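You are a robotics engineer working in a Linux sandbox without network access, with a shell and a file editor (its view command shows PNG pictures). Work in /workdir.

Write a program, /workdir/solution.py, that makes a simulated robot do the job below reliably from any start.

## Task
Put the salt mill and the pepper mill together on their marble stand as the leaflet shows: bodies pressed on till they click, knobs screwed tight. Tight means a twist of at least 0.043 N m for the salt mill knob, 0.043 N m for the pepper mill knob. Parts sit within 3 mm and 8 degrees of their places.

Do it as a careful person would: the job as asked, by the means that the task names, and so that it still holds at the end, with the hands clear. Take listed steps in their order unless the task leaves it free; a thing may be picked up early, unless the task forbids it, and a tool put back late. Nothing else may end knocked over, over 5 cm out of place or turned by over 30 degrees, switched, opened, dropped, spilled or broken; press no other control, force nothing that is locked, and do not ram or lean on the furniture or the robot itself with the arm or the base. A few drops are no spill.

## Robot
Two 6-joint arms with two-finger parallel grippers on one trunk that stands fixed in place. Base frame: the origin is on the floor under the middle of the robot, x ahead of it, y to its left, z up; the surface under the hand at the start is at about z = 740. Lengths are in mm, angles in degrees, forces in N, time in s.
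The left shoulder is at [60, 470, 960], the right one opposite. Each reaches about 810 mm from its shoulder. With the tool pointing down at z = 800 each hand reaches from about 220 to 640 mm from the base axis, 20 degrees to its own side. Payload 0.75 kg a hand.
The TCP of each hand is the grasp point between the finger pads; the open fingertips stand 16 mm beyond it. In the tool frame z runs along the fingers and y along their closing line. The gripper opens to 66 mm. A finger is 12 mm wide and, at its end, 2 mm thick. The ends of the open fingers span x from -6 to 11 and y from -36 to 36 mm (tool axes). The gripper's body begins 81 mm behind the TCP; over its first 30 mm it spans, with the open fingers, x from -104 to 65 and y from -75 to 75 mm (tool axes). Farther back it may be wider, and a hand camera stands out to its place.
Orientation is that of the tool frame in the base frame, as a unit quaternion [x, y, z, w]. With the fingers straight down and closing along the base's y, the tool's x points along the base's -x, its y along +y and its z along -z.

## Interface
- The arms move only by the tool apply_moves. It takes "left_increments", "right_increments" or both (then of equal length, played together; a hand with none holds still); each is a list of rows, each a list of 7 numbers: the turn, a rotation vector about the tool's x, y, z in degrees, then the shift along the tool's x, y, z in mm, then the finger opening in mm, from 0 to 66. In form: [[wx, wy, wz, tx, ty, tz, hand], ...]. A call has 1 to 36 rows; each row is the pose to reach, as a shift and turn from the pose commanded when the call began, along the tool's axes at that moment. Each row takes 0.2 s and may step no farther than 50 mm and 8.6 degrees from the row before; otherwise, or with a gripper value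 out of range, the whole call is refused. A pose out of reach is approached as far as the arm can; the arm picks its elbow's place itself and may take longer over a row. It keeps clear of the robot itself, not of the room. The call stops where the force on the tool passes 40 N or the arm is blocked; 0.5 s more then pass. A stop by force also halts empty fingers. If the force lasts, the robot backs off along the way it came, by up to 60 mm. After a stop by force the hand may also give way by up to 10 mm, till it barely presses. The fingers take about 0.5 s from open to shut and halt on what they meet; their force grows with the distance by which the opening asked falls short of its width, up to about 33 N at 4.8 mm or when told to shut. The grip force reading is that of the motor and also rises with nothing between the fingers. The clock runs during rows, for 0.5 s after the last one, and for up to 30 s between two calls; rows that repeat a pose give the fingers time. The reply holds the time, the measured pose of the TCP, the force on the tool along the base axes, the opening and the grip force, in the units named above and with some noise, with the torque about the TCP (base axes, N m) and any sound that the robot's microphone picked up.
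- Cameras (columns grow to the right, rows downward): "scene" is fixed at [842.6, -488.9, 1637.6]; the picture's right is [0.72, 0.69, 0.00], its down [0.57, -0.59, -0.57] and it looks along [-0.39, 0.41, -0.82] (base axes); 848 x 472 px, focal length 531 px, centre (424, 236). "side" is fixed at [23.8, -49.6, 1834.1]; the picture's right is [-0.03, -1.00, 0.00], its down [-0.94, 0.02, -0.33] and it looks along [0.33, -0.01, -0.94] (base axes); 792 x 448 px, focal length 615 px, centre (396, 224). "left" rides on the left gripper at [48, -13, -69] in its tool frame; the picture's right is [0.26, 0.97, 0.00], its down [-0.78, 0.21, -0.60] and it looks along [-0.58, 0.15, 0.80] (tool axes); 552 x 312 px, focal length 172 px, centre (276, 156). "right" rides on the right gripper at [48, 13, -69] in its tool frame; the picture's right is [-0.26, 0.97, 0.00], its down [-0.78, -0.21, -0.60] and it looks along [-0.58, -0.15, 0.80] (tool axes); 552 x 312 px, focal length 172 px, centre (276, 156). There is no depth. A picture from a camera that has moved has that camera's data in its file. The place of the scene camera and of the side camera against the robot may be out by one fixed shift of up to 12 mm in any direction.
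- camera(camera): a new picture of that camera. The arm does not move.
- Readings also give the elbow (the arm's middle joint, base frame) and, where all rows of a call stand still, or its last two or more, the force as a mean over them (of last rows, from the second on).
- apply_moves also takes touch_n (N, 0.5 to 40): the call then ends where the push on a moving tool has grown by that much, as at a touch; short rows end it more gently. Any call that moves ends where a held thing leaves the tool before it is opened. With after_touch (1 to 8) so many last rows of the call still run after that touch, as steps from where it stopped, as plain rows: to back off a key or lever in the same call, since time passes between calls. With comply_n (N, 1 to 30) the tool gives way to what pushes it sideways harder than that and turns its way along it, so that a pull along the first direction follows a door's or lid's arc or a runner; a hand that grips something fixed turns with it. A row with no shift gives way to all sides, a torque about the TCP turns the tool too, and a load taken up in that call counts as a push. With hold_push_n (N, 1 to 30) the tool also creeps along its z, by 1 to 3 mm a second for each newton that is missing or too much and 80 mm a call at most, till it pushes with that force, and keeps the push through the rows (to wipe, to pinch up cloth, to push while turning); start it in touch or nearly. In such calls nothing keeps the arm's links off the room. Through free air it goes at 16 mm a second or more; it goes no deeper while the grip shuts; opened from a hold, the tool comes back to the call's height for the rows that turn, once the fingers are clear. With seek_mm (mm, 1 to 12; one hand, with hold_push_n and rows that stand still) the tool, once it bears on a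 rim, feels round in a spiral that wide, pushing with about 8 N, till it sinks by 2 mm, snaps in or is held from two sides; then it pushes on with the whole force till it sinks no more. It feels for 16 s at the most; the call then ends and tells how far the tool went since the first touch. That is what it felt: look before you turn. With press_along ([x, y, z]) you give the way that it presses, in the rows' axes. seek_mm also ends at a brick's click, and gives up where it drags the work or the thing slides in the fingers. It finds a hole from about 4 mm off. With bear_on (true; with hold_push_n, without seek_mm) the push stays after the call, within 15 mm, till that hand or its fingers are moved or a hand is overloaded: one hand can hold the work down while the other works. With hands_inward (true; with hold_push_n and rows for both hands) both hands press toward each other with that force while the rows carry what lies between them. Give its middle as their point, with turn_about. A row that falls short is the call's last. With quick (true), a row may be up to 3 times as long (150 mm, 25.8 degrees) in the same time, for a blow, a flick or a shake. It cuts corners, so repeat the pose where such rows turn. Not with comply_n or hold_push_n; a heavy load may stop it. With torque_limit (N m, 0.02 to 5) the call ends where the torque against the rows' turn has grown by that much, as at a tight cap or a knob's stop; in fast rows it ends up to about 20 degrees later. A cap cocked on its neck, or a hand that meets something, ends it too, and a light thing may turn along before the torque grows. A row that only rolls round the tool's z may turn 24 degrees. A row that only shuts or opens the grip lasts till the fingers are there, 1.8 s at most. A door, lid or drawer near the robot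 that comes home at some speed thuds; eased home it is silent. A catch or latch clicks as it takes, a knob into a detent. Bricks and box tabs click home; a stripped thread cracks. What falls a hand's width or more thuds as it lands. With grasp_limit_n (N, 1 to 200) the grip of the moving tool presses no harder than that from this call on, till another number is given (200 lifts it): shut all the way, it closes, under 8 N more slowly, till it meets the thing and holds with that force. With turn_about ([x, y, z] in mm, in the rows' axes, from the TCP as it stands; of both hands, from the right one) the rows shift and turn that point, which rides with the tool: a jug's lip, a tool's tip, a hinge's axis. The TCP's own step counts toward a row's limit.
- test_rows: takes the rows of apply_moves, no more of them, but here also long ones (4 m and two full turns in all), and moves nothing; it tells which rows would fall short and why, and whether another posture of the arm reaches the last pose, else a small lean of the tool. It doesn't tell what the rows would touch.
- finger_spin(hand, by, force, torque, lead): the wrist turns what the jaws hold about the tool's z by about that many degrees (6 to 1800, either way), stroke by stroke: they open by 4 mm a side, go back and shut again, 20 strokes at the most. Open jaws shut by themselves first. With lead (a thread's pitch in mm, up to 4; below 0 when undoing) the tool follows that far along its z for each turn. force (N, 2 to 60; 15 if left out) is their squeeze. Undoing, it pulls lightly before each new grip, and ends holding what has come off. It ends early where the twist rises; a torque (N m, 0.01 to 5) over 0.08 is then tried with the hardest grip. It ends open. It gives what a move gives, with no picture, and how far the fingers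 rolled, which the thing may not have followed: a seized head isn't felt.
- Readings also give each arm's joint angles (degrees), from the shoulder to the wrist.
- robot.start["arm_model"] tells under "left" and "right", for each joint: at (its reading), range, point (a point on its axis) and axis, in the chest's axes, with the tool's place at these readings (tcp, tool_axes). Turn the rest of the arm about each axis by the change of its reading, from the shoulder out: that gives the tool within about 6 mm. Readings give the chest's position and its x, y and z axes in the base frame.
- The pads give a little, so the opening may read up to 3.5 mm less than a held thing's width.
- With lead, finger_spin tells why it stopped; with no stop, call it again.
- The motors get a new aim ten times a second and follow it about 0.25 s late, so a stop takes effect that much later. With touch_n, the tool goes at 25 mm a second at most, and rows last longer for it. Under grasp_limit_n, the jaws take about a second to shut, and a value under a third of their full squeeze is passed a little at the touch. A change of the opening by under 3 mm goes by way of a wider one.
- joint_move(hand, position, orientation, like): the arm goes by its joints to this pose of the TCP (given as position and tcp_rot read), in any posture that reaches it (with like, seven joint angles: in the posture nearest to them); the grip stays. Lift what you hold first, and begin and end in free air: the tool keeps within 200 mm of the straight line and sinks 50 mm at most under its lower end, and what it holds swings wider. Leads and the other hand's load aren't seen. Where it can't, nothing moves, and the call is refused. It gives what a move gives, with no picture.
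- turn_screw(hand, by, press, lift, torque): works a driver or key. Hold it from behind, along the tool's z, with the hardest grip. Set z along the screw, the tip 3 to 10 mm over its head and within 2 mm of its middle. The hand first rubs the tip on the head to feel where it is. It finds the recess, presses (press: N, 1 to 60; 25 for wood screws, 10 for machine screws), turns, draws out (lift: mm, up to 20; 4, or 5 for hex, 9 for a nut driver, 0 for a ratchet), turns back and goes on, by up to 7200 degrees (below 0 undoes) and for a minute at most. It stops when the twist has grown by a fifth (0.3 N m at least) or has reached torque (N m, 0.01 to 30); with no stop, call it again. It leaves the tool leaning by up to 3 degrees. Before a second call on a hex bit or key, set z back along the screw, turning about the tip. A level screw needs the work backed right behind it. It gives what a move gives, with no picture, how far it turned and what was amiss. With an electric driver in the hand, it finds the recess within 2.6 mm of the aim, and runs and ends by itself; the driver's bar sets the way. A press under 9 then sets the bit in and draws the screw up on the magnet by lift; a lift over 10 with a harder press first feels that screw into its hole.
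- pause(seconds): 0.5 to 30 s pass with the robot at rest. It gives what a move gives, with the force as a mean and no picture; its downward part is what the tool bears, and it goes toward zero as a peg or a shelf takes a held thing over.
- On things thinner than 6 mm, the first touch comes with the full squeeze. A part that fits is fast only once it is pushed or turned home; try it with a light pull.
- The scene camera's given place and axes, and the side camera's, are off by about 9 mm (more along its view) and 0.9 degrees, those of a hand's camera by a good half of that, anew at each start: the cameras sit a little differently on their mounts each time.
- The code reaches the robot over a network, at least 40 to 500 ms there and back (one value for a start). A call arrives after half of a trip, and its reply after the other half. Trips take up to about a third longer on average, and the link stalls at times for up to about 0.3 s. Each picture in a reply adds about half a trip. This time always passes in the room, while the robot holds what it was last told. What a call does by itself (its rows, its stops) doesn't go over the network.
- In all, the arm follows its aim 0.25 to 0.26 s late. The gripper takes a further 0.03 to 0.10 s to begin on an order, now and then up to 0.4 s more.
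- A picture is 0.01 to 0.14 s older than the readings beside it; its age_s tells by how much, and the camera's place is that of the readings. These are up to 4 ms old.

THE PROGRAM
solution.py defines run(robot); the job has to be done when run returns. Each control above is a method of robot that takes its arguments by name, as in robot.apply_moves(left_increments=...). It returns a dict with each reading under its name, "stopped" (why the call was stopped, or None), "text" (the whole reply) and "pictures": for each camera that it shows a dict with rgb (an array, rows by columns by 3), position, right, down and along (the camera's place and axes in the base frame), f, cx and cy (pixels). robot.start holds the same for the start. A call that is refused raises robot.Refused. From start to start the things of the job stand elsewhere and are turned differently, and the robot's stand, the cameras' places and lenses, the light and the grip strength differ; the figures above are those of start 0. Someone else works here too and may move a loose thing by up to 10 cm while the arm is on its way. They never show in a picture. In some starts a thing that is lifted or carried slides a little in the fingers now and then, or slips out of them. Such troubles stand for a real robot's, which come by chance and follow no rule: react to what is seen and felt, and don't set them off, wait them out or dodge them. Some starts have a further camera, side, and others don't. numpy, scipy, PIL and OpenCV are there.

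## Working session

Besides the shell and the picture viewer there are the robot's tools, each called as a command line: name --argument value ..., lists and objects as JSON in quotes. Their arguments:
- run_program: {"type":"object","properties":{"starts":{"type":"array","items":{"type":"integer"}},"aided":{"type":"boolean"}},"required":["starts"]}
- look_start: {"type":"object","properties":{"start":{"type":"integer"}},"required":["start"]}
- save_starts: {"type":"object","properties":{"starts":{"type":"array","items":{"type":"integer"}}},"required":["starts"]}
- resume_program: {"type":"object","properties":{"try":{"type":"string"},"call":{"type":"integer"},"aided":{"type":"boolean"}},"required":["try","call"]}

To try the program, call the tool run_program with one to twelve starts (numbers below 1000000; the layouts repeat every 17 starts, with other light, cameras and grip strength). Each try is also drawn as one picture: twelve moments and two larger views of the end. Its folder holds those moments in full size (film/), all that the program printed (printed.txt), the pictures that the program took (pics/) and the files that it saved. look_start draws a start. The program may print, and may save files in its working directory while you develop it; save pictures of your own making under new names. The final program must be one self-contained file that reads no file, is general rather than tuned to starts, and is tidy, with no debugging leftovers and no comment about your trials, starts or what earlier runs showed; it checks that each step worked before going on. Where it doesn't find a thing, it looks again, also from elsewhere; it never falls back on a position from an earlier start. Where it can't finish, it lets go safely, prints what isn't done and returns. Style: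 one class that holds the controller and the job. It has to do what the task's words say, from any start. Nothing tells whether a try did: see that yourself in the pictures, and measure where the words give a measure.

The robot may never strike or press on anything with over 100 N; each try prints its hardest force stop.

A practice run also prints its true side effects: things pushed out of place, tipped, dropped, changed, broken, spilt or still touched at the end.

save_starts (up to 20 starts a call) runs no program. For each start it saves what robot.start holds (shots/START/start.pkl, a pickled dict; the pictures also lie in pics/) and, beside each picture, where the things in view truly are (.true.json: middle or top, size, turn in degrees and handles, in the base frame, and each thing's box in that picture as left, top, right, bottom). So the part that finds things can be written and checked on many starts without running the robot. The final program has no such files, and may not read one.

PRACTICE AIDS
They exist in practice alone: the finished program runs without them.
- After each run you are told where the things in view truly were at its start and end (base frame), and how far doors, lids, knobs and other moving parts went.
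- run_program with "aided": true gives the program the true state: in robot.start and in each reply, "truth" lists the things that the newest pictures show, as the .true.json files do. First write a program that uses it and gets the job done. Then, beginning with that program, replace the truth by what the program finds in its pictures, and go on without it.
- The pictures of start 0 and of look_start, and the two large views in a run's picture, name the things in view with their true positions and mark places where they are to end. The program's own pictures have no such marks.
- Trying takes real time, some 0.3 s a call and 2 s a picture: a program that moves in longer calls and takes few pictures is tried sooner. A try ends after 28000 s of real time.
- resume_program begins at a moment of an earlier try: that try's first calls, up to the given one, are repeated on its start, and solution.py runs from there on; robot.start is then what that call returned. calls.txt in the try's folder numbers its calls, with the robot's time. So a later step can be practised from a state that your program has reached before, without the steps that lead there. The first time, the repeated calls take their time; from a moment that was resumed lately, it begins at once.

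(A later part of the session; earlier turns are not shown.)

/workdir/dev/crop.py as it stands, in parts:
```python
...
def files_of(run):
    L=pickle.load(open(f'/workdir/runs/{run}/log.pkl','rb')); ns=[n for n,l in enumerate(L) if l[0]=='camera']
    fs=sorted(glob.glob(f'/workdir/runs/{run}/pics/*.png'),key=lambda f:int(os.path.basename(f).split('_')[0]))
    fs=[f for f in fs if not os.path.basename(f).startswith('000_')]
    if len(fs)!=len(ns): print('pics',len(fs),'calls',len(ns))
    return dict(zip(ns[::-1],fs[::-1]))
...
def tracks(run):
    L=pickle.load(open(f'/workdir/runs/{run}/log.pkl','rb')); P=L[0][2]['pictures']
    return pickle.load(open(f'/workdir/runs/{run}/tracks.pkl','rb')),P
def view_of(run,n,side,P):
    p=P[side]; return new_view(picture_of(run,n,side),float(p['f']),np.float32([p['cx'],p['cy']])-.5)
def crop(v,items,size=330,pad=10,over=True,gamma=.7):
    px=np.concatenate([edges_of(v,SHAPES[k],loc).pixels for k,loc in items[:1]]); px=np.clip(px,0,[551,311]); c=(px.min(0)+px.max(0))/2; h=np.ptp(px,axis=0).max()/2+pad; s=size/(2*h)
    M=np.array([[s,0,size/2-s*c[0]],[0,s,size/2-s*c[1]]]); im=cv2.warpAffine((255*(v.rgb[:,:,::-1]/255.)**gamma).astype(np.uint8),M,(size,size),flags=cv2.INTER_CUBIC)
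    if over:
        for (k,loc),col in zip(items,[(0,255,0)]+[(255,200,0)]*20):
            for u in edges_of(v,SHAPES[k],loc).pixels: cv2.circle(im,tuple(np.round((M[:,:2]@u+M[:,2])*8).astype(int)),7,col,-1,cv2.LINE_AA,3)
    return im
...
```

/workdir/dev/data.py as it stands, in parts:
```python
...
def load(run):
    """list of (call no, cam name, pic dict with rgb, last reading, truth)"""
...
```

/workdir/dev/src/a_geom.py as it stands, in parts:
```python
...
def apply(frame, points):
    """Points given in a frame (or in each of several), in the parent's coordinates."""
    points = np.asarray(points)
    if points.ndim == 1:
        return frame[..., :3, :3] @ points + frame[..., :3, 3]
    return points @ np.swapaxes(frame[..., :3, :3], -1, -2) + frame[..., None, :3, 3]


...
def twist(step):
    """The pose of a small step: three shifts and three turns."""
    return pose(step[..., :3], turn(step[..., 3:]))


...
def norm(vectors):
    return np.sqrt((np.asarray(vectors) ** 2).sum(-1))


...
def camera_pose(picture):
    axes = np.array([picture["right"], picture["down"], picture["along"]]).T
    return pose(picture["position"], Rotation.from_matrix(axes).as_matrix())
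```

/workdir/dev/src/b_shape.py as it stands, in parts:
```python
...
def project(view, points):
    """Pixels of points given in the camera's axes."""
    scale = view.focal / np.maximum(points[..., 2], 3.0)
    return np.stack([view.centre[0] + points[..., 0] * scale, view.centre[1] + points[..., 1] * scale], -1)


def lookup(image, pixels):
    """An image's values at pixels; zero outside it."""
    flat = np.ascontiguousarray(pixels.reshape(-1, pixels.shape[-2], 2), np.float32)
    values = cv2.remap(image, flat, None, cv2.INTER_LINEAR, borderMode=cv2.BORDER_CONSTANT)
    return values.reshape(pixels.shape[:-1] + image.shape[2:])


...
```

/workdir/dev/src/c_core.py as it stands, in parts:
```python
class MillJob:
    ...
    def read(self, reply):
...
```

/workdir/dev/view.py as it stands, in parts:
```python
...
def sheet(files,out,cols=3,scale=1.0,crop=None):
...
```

View /workdir/v/a.png

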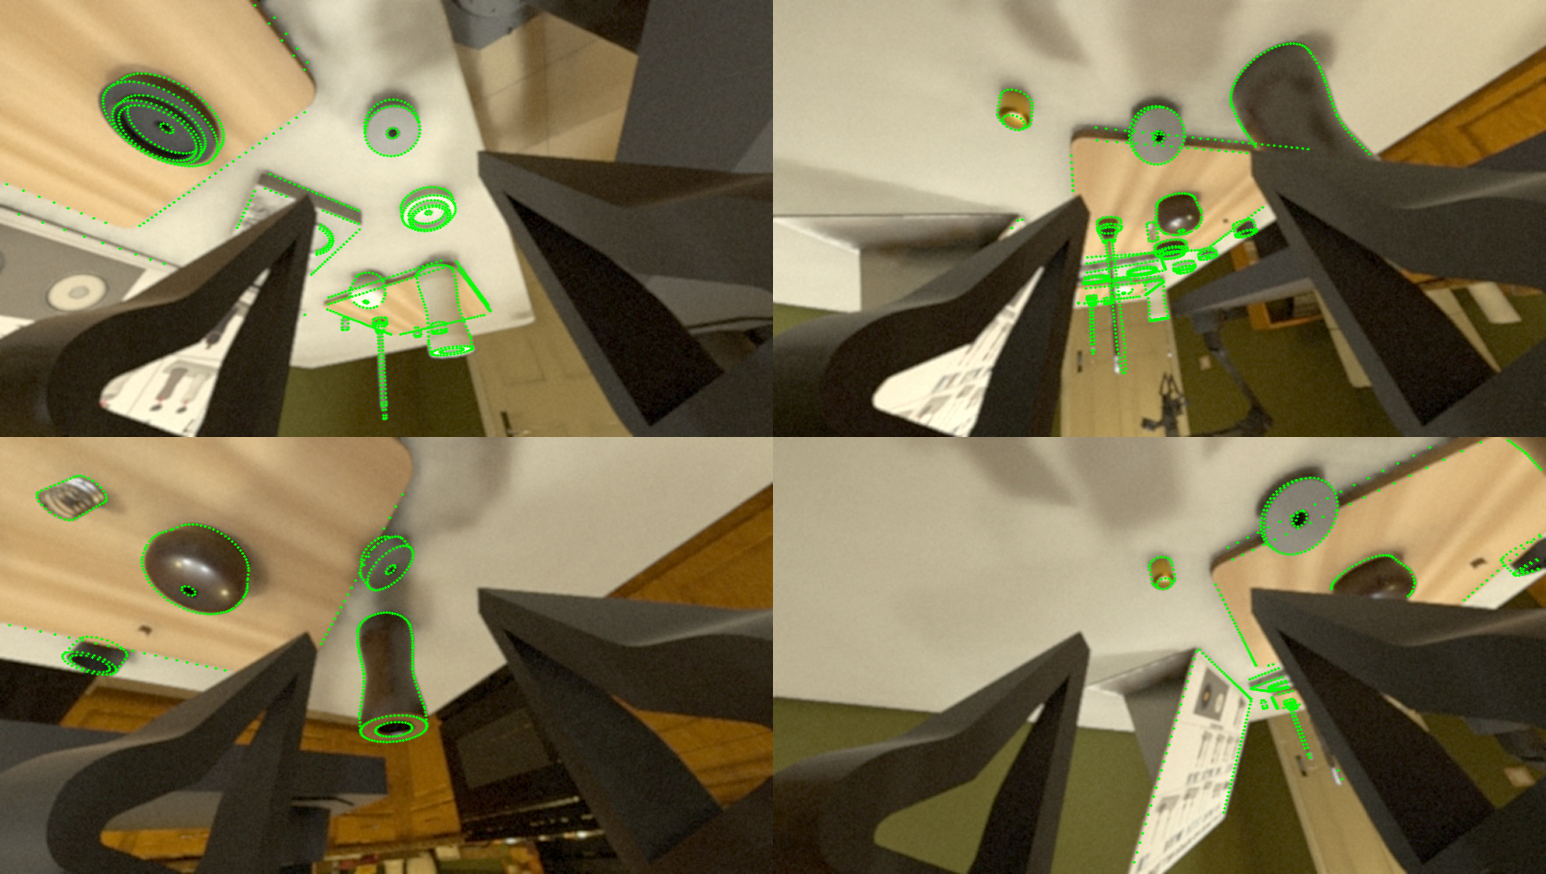

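```bash
cd /workdir/dev; cat > t33.py <<'E'
from replay import *
run='035_start1'
T,P=tracks(run); F=files_of(run)
print([n for n in sorted(F) if 672<n<732])
ims=[]
for n in (676,679,682,688,695,696,711,712):
    if n not in F: continue
    side='left' if 'left' in F[n] else 'right'
    v=view_of(run,n,side,P); t=[t for t in T if t[0]==n and t[2]=='spring']
    t=min(t,key=lambda t:norm(t[3][:3,3]))
    ims+= [crop(v,[('spring',t[3])],size=300,pad=22,over=o) for o in (False,True)]; print(n,side,t[3][:3,3],t[4])
sheet(ims,'/workdir/v/a.png',4)
E
python t33.py
```

```text
[676, 678, 680, 688, 695, 696, 698, 699, 702, 703, 705, 706, 708, 709, 711, 712, 728, 729, 730, 731]
676 right [  1.94 -72.03 164.26] 0.2793105816261625
688 right [ -0.14 -18.49  90.79] None
695 right [ -0.15 -18.49  90.79] None
696 left [ -9.33 -40.46 159.86] None
711 right [ -0.16 -18.47  90.75] None
712 left [ -5.09 -65.8  161.54] None
```

```bash
cd /workdir/dev; sed -i 's/(676,679,682,688,695,696,711,712)/(676,678,680,688,696,712)/' t33.py; python t33.py
```

```text
[676, 678, 680, 688, 695, 696, 698, 699, 702, 703, 705, 706, 708, 709, 711, 712, 728, 729, 730, 731]
676 right [  1.94 -72.03 164.26] 0.2793105816261625
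678 right [ -2.03 -40.16 116.48] 0.5544918396196442
680 right [ -0.12 -22.97  93.53] None
688 right [ -0.14 -18.49  90.79] None
696 left [ -9.33 -40.46 159.86] None
712 left [ -5.09 -65.8  161.54] None
```

View /workdir/v/a.png

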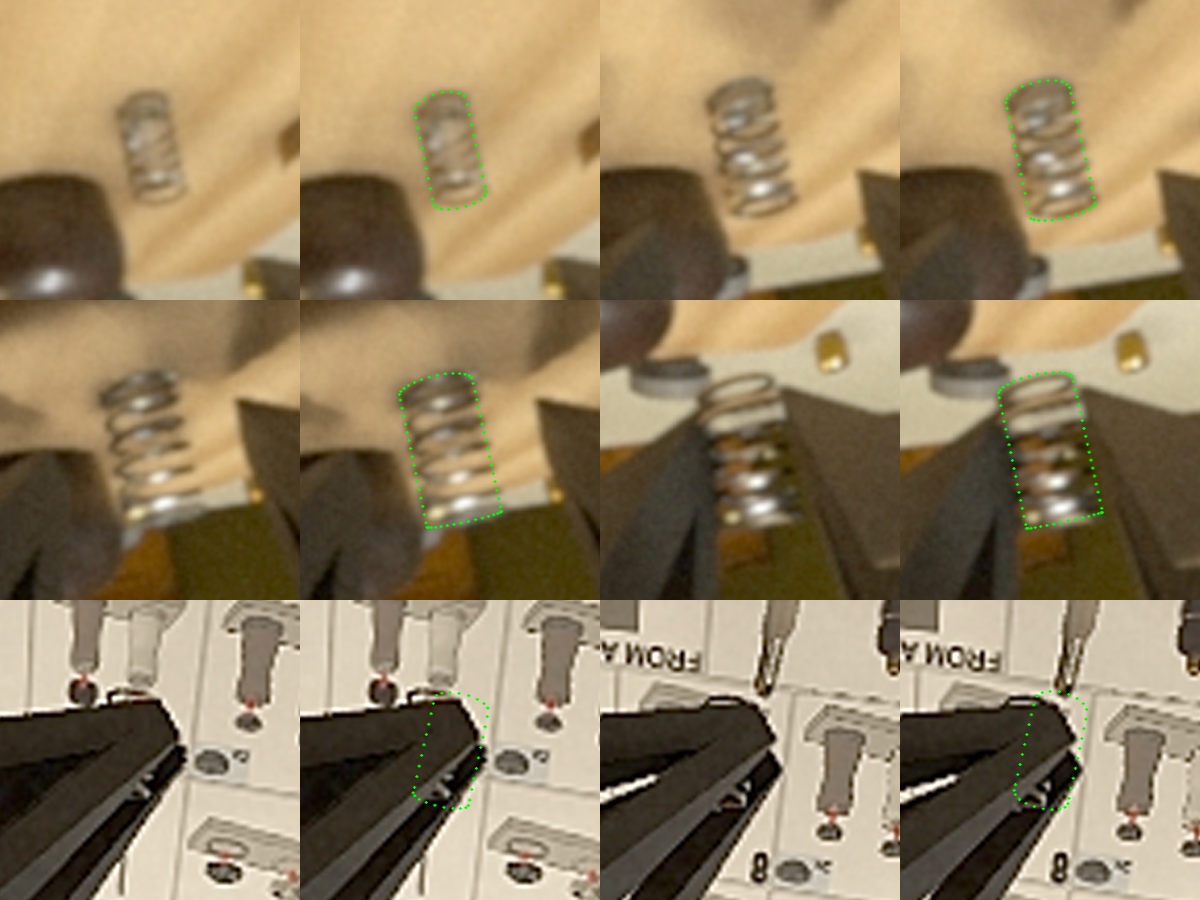

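```bash
cd /workdir/dev; grep -A2 "inspect .spring" ../runs/03[345]*/trace.txt | cut -d/ -f3- | tr -s ' ' | cut -c1-200; cat > t34.py <<'E'
from replay import *
run='035_start1'
T,P=tracks(run); F=files_of(run)
L=pickle.load(open(f'/workdir/runs/{run}/log.pkl','rb'))
for t in T:
    if 660<t[0]<700 and t[2] in('spring','top','bush') and t[4] is not None or t[0] in(680,688) and t[2]=='spring':
        p=L[t[0]][2]['pictures'][t[1]]; c=camera_pose(p)@t[3]; print(t[0],t[1],t[2],c[:3,3].round(1),t[3][:3,3].round(1),t[4])
for n in range(672,690):
    r=L[n][2]
    if 'right_position' in r: print(n,L[n][0],r['right_position'],r['right_grip_width'],r['right_wrist_force'])
    else: print(n,[(t['centre'],t['tilt']) for t in r['truth'] if 'spring' in t['name']])
E
python t34.py
```

```text
034_start0/trace.txt: 517 inspect Sspring shaft 
034_start0/trace.txt- 519 . l:stan0.55 l:Ssha0.62 r:stan0.71 r:Ssha0.44 => [ 1.57 -1.61] h23.2 l1.0 T[430 -87 792]/0 T[431 -87 837]/0
034_start0/trace.txt- 521 . l:stan0.53 l:Ssha0.60 r:stan0.74 r:Ssha0.45 => [ 1.52 -1.57] h23.3 l1.0 T[430 -87 792]/0 T[431 -87 837]/0
--
035_start0/trace.txt: 495 inspect Sspring 
035_start0/trace.txt- 497 . l:stan0.38 l:Ssha0.57 l:Sfoo0.31 l:Srin0.68 l:Sspr0.17 r:stan0.43 r:Ssha0.38 => [0.17 0.43] h22.4 l0.2 T[430 -86 792]/0 T[430 -86 837]/0
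035_start0/trace.txt- 499 . l:stan0.30 l:Ssha0.58 l:Sfoo0.55 l:Srin0.71 l:Sspr0.15 r:stan0.42 r:Ssha0.39 => [0.16 0.44] h22.4 l0.2 T[430 -86 792]/0 T[430 -86 837]/0
--
035_start0/trace.txt: 548 inspect Pspring 
035_start0/trace.txt- 550 . r:stan0.49 r:Psha0.45 r:Pfoo0.43 r:Prin0.59 r:Pspr0.29 l:stan0.07 l:Psha0.39 => [ 0.06 -0.28] h23.1 l0.2 T[532 -64 792]/0 T[532 -64 837]/0
035_start0/trace.txt- 552 . r:stan0.45 r:Psha0.44 r:Pfoo0.41 r:Prin0.61 r:Pspr0.33 l:stan0.04 l:Psha0.41 => [ 1. -0.52] h23.1 l1.8 T[532 -64 792]/0 T[532 -64 837]/0
--
035_start1/trace.txt: 664 inspect Sspring 
035_start1/trace.txt- 666 . l:stan0.45 l:Srin0.60 l:Ssha0.43 l:Sfoo0.40 l:Sspr0.08 r:stan0.28 r:Ssha0.38 => [ 0.06 -0.14] h23.3 l0.3 T[442 -36 792]/0 T[443 -36 837]/0
035_start1/trace.txt- 668 . l:stan0.42 l:Srin0.76 l:Ssha0.45 l:Sfoo0.41 l:Sspr0.06 r:stan0.31 r:Ssha0.37 => [ 0.12 -0.1 ] h23.3 l0.3 T[442 -36 792]/0 T[443 -36 837]/0
--
035_start1/trace.txt: 727 inspect Pspring 
035_start1/trace.txt- 729 . r:stan0.44 r:Psha0.23 r:Pfoo0.23 r:Prin0.22 r:Pspr0.10 l:Psha0.55 => [0.3 0.66] h22.1 l0.3 T[540 5 837]/0
035_start1/trace.txt- 731 . r:stan0.39 r:Psha0.24 r:Pfoo0.24 r:Prin0.18 r:Pspr0.16 l:Psha0.66 => [0.3 0.66] h22.1 l0.3 T[540 5 837]/0
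665 left spring [432.1 -26.1 779.3] [  0.1 -84.4 144.5] 0.08379137870399415
667 left spring [431.9 -26.  779.4] [  0.2 -84.2 144.6] 0.06308543438711253
676 right spring [ 474.8 -257.2  749.1] [  1.9 -72.  164.3] 0.2793105816261625
676 right top [ 457.5 -311.7  747.6] [-30.5 -62.6 210.4] 0.477196615308098
676 right bush [ 506.1 -411.1  740. ] [-15.7 -62.6 320.3] 0.37765727725090614
678 right spring [ 477.  -259.5  749.3] [ -2.  -40.2 116.5] 0.5544918396196442
680 right spring [ 477.5 -259.1  750.1] [ -0.1 -23.   93.5] None
688 right spring [ 477.1 -258.1  809. ] [ -0.1 -18.5  90.8] None
672 pause [270.1, -466.9, 1037.8] 66.0 [8.6, 0.3, 3.8]
673 apply_moves [269.0, -467.9, 1037.7] 30.2 [4.7, 0.0, 2.1]
674 joint_move [436.4, -193.2, 824.2] 30.2 [-8.9, -11.6, 3.7]
675 pause [437.3, -192.8, 824.3] 30.2 [-7.8, -9.6, 3.6]
676 [([442.0, -36.0, 792.0], 0), ([478.0, -252.0, 763.0], 0)]
677 apply_moves [462.7, -234.4, 790.3] 30.2 [2.1, 2.0, 3.9]
678 [([442.0, -36.0, 792.0], 0), ([478.0, -252.0, 763.0], 0)]
679 apply_moves [471.3, -253.6, 771.2] 30.2 [2.7, 2.3, 3.4]
680 [([442.0, -36.0, 792.0], 0), ([478.0, -252.0, 763.0], 0)]
681 apply_moves [473.1, -256.6, 768.7] 30.2 [0.6, 2.7, 3.4]
682 apply_moves [472.9, -257.0, 766.8] 30.2 [-0.1, -0.5, 4.0]
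683 apply_moves [472.4, -256.4, 767.2] 30.2 [-5.8, -7.1, 3.9]
684 apply_moves [472.5, -256.3, 767.1] 30.2 [-1.0, -0.9, 2.3]
685 apply_moves [471.9, -256.2, 766.7] 12.6 [-5.4, -6.0, 3.3]
686 apply_moves [471.9, -256.3, 767.1] 12.6 [-2.7, -0.7, -0.4]
687 apply_moves [472.9, -254.2, 824.9] 12.6 [9.4, 9.2, -7.5]
688 [([442.0, -36.0, 792.0], 0), ([477.0, -252.0, 822.0], 0)]
689 joint_move [497.1, -115.4, 1012.1] 12.6 [-13.3, -10.5, -5.2]
```

```bash
cd /workdir/dev; cat > t33.py <<'E'
from replay import *
ims=[]
for run,ns in (('035_start1',(632,640,665,666,728,729)),('035_start0',(459,462,468,469,496,497,516,519,526,549))):
  T,P=tracks(run); F=files_of(run)
  S=[t for t in T if t[2]=='spring' and t[0]>440 and 0<t[3][2,3]<230]
  print([(t[0],t[1][0],int(t[3][2,3])) for t in S if t[0]<735])
E
python t33.py
```

```text
[(620, 'l', 154), (622, 'l', 109), (624, 'l', 87), (632, 'l', 82), (639, 'l', 82), (640, 'r', 173), (642, 'l', 82), (643, 'r', 175), (646, 'l', 82), (647, 'r', 172), (665, 'l', 144), (666, 'r', 158), (667, 'l', 144), (668, 'r', 157), (676, 'r', 164), (678, 'r', 116), (680, 'r', 93), (688, 'r', 90), (695, 'r', 90), (696, 'l', 159), (698, 'r', 90), (699, 'l', 159), (702, 'r', 90), (703, 'l', 161), (705, 'r', 90), (706, 'l', 161), (708, 'r', 90), (709, 'l', 161), (711, 'r', 90), (712, 'l', 161), (728, 'r', 152), (729, 'l', 185), (730, 'r', 153), (731, 'l', 185)]
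[(450, 'l', 157), (452, 'l', 108), (454, 'l', 90), (462, 'l', 86), (470, 'l', 86), (471, 'r', 159), (473, 'l', 86), (474, 'r', 161), (477, 'l', 86), (478, 'r', 161), (496, 'l', 143), (497, 'r', 185), (498, 'l', 143), (499, 'r', 185), (507, 'r', 150), (509, 'r', 107), (511, 'r', 87), (517, 'r', 82), (524, 'r', 82), (525, 'l', 161), (527, 'r', 82), (528, 'l', 162), (531, 'r', 82), (532, 'l', 163), (549, 'r', 139), (550, 'l', 184), (551, 'r', 139), (552, 'l', 185), (579, 'l', 115), (580, 'r', 160), (582, 'l', 116), (583, 'r', 161), (586, 'l', 111), (587, 'r', 161), (591, 'l', 108), (592, 'r', 161), (604, 'l', 95), (605, 'r', 162), (607, 'l', 95), (608, 'r', 163), (614, 'l', 93), (615, 'r', 163), (617, 'l', 91), (618, 'r', 162), (621, 'l', 87), (622, 'r', 162), (625, 'l', 89), (626, 'r', 162), (628, 'l', 89), (629, 'r', 162), (637, 'l', 141), (638, 'r', 162), (639, 'l', 141), (640, 'r', 162), (665, 'r', 123), (666, 'l', 167), (668, 'r', 129), (669, 'l', 167), (672, 'r', 127), (673, 'l', 166), (688, 'r', 100), (689, 'l', 165), (695, 'r', 99), (696, 'l', 165), (699, 'r', 96), (700, 'l', 165), (703, 'r', 98), (704, 'l', 165), (706, 'r', 98), (707, 'l', 165), (711, 'r', 94), (712, 'l', 165), (718, 'r', 149), (719, 'l', 165), (720, 'r', 150), (721, 'l', 165)]
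```

```bash
cd /workdir/dev; cat > t33.py <<'E'
from replay import *
ims=[]
for run,ns in (('035_start1',(622,624,632,640,647,665,666,728,729)),('035_start0',(454,462,471,496,497,511,517,525,549,550,579))):
  T,P=tracks(run); F=files_of(run)
  for n in ns:
    t=min([t for t in T if t[0]==n and t[2]=='spring'],key=lambda t:norm(t[3][:3,3])); v=view_of(run,n,t[1],P)
    ims.append(crop(v,[('spring',t[3])],size=290,pad=9,over=False)); cv2.putText(ims[-1],str(n),(4,14),0,.5,(0,0,255),1)
sheet(ims,'/workdir/v/a.png',5)
E
python t33.py
```

```text
(no output)
```

View /workdir/v/a.png

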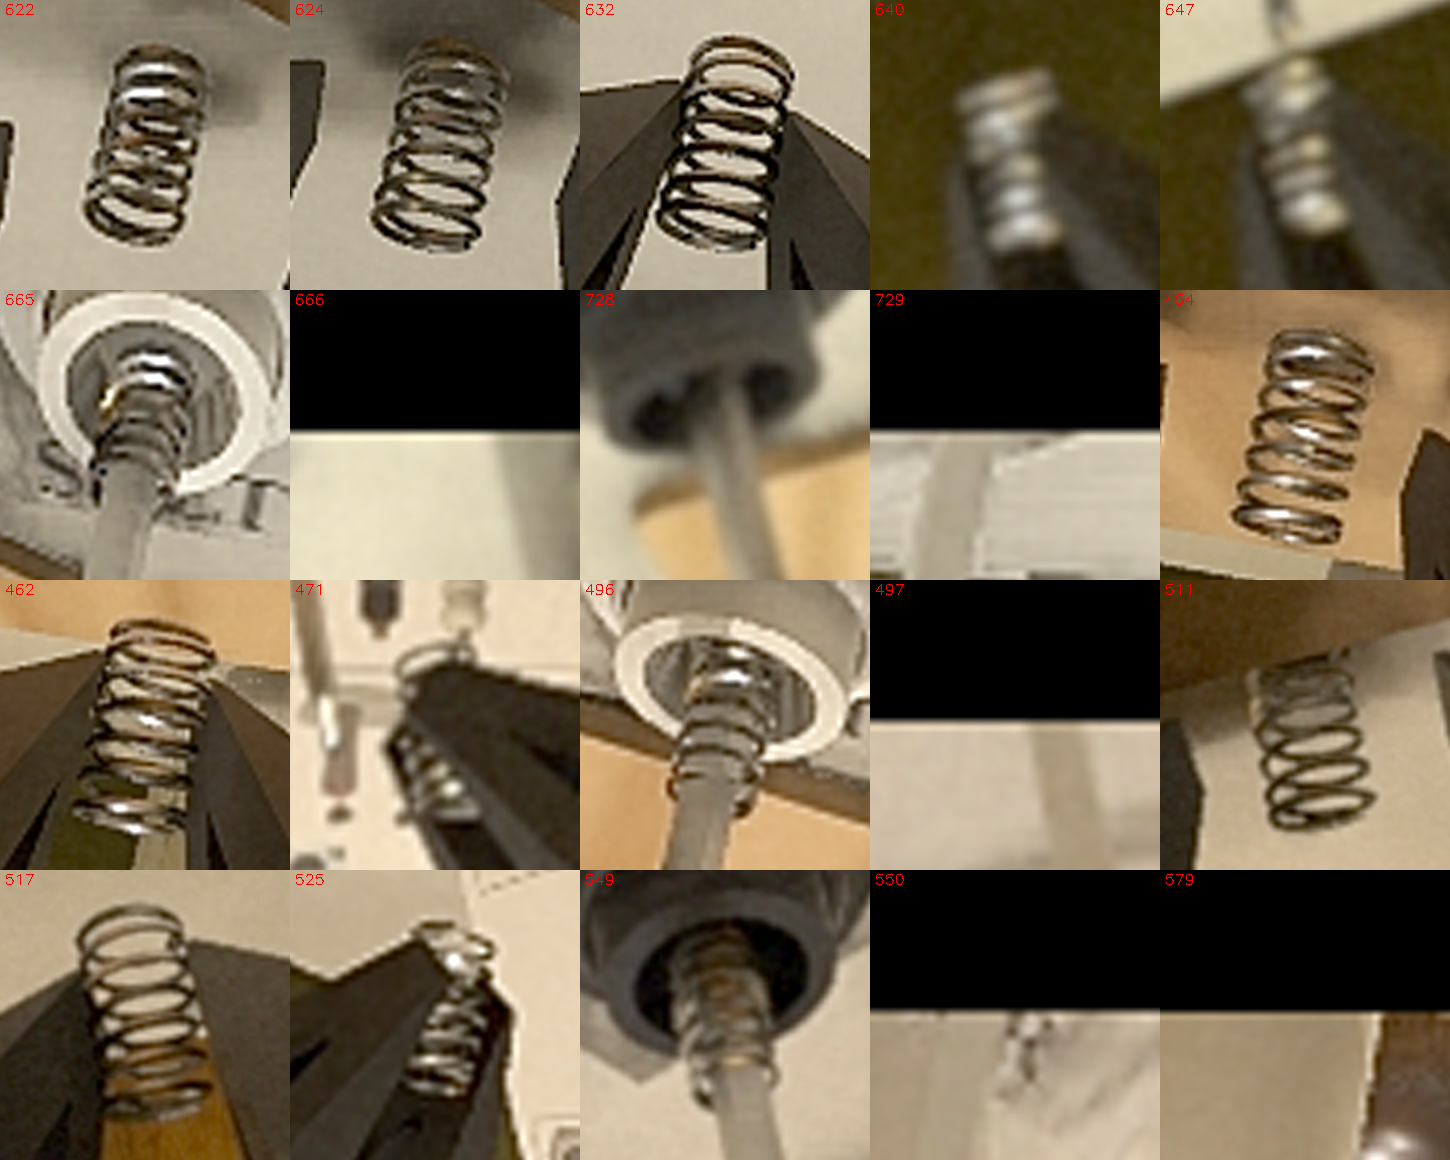

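```bash
cd /workdir/dev; cat > t35.py <<'E'
from replay import *
from scipy.optimize import minimize, differential_evolution
def helix(R,N,n0,p0,hand,ph,H=22,w=1.1,n=400):
    t=np.linspace(0,N,n); z=np.interp(t,[0,n0,N-n0,N],[w/2,w/2+n0*p0,H-w/2-n0*p0,H-w/2]); a=hand*2*np.pi*t+ph
    return np.c_[R*np.cos(a),R*np.sin(a),z]
D=[]
for run,n in (('035_start1',632),('035_start1',624),('035_start0',517),('035_start0',511)):
    T,P=tracks(run); t=min([t for t in T if t[0]==n and t[2]=='spring'],key=lambda t:norm(t[3][:3,3])); v=view_of(run,n,t[1],P)
    g=np.log(v.rgb.astype(np.float32).mean(2)+10); v.dark=cv2.GaussianBlur(cv2.morphologyEx(g,cv2.MORPH_BLACKHAT,np.ones((5,5))),(0,0),.7); D.append((v,t[3]))
def pts(x,loc,hand):
    return apply(loc@twist(np.r_[x[5:10],0]),helix(*x[:4],hand,x[4]))
ims=[]
for v,loc in D:
    best=None
    for hand in (1,-1):
        f=lambda x:-lookup(v.dark,project(v,pts(x,loc,hand))[None]).mean()+2e-4*(x[5:8]**2).sum()
        r=differential_evolution(f,[(5.2,5.8),(5.5,7.5),(.4,1.2),(0,1.6),(0,6.3),(-2,2),(-2,2),(-2,2),(-5,5),(-5,5)],seed=1,maxiter=150,popsize=12,polish=False,tol=1e-4)
        print(hand,round(r.fun,3),r.x)
        if best is None or r.fun<best[0]: best=(r.fun,r.x,hand)
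    px=project(v,pts(best[1],loc,best[2])); c=px.mean(0); s=9; M=np.array([[s,0,200-s*c[0]],[0,s,230-s*c[1]]]); im=cv2.warpAffine(v.rgb[:,:,::-1].copy(),M,(400,460),flags=cv2.INTER_CUBIC); ims.append(im.copy())
    cv2.polylines(im,[np.round(px@M[:,:2].T+M[:,2]).astype(np.int32)],False,(0,255,0),1,cv2.LINE_AA); ims.append(im)
sheet(ims,'/workdir/v/a.png',4)
E
time python t35.py
```

```text
1 -1.475 [ 5.77  6.53  0.48  0.17  2.85  0.92  0.16 -0.52  0.4  -0.01]
-1 -1.374 [ 5.28  5.68  0.41  1.58  2.33  1.89  1.28 -1.28  0.29 -4.99]
1 -1.103 [ 5.8   6.09  0.4   1.21  5.22  1.77  1.03 -0.52 -0.07  0.79]
-1 -0.986 [ 5.23  6.79  0.4   1.57  1.06  1.18  0.44  0.57 -4.94  4.95]
1 -0.712 [ 5.73  6.21  0.4   0.75  1.39  0.08  0.66  0.   -0.46  0.33]
-1 -0.635 [ 5.24  5.94  0.47  1.59  2.3   0.59 -1.86 -1.74 -4.94  2.59]
1 -0.619 [ 5.6   5.54  0.4   1.59  6.02  0.46 -2.    0.84 -4.98 -0.18]
-1 -0.529 [ 5.7   6.    0.4   1.59  0.26  0.73 -1.98  0.76  5.   -4.19]
real	0m18.315s
user	0m18.374s
sys	0m0.112s
```

View /workdir/v/a.png

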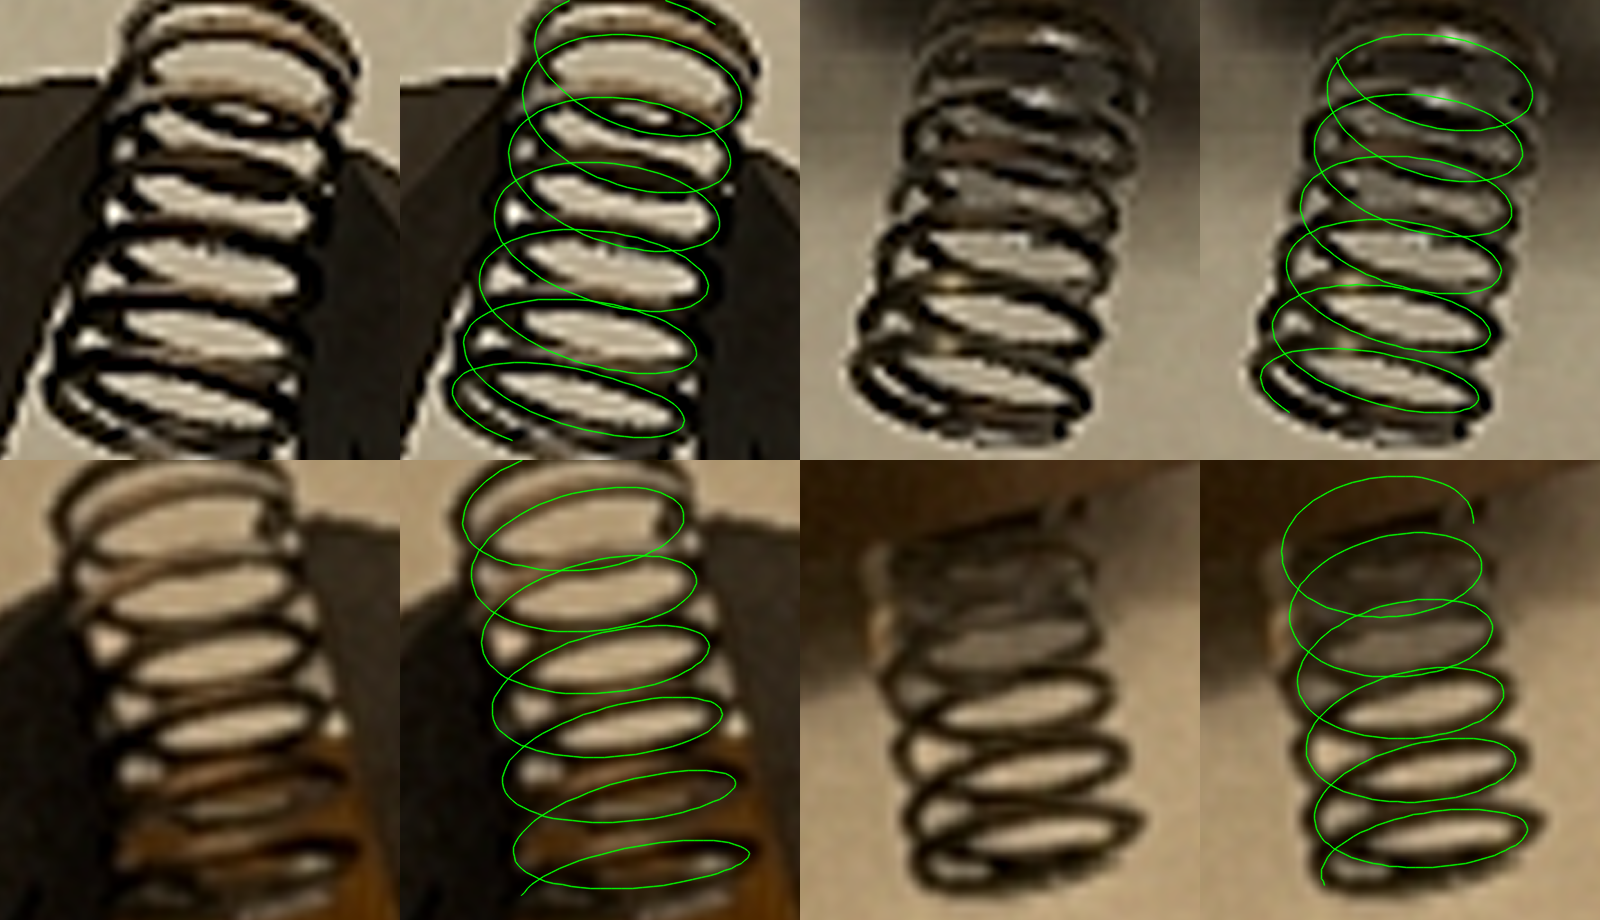

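```bash
cd /workdir/dev; python - <<'E'
s=open('t35.py').read()
a=s.index('def helix'); b=s.index('D=[]')
s=s[:a]+'''def helix(R,N,e,H,hand,ph,n=400):
    t=np.linspace(0,N,n); z=e+(H-2*e)*t/N; a=hand*2*np.pi*t+ph; c=np.linspace(0,2*np.pi,70)
    ring=lambda z:np.c_[R*np.cos(c+(ph if z<5 else a[-1])),R*np.sin(c+(ph if z<5 else a[-1])),0*c+z]
    return np.r_[ring(.6),np.c_[R*np.cos(a),R*np.sin(a),z],ring(H-.6)]
'''+s[b:]
s=s.replace("for hand in (1,-1)","for hand in (1,)").replace("[(5.2,5.8),(5.5,7.5),(.4,1.2),(0,1.6),","[(5.2,6.2),(4.5,6.5),(.4,1.8),(21,24),").replace("(-2,2),(-2,2),(-2,2)","(-2.5,2.5),(-2.5,2.5),(-2,2)").replace('maxiter=150','maxiter=300').replace("s=9;","s=8;")
open('t35.py','w').write(s)
E
time python t35.py
```

```text
1 -1.453 [ 5.78  5.54  0.45 21.45  6.06  0.59  0.09 -0.04  0.49  0.41]
1 -1.088 [ 5.8   5.51  0.45 21.03  6.14  0.62  0.52  0.12 -0.88  1.81]
1 -0.696 [ 5.77  4.75  1.8  21.28  5.74  0.07  0.61  0.17 -0.31  0.35]
1 -0.584 [ 5.61  4.52  1.15 21.    2.95  0.32 -2.5   1.06 -4.66 -0.02]
real	0m22.563s
user	0m22.609s
sys	0m0.148s
```

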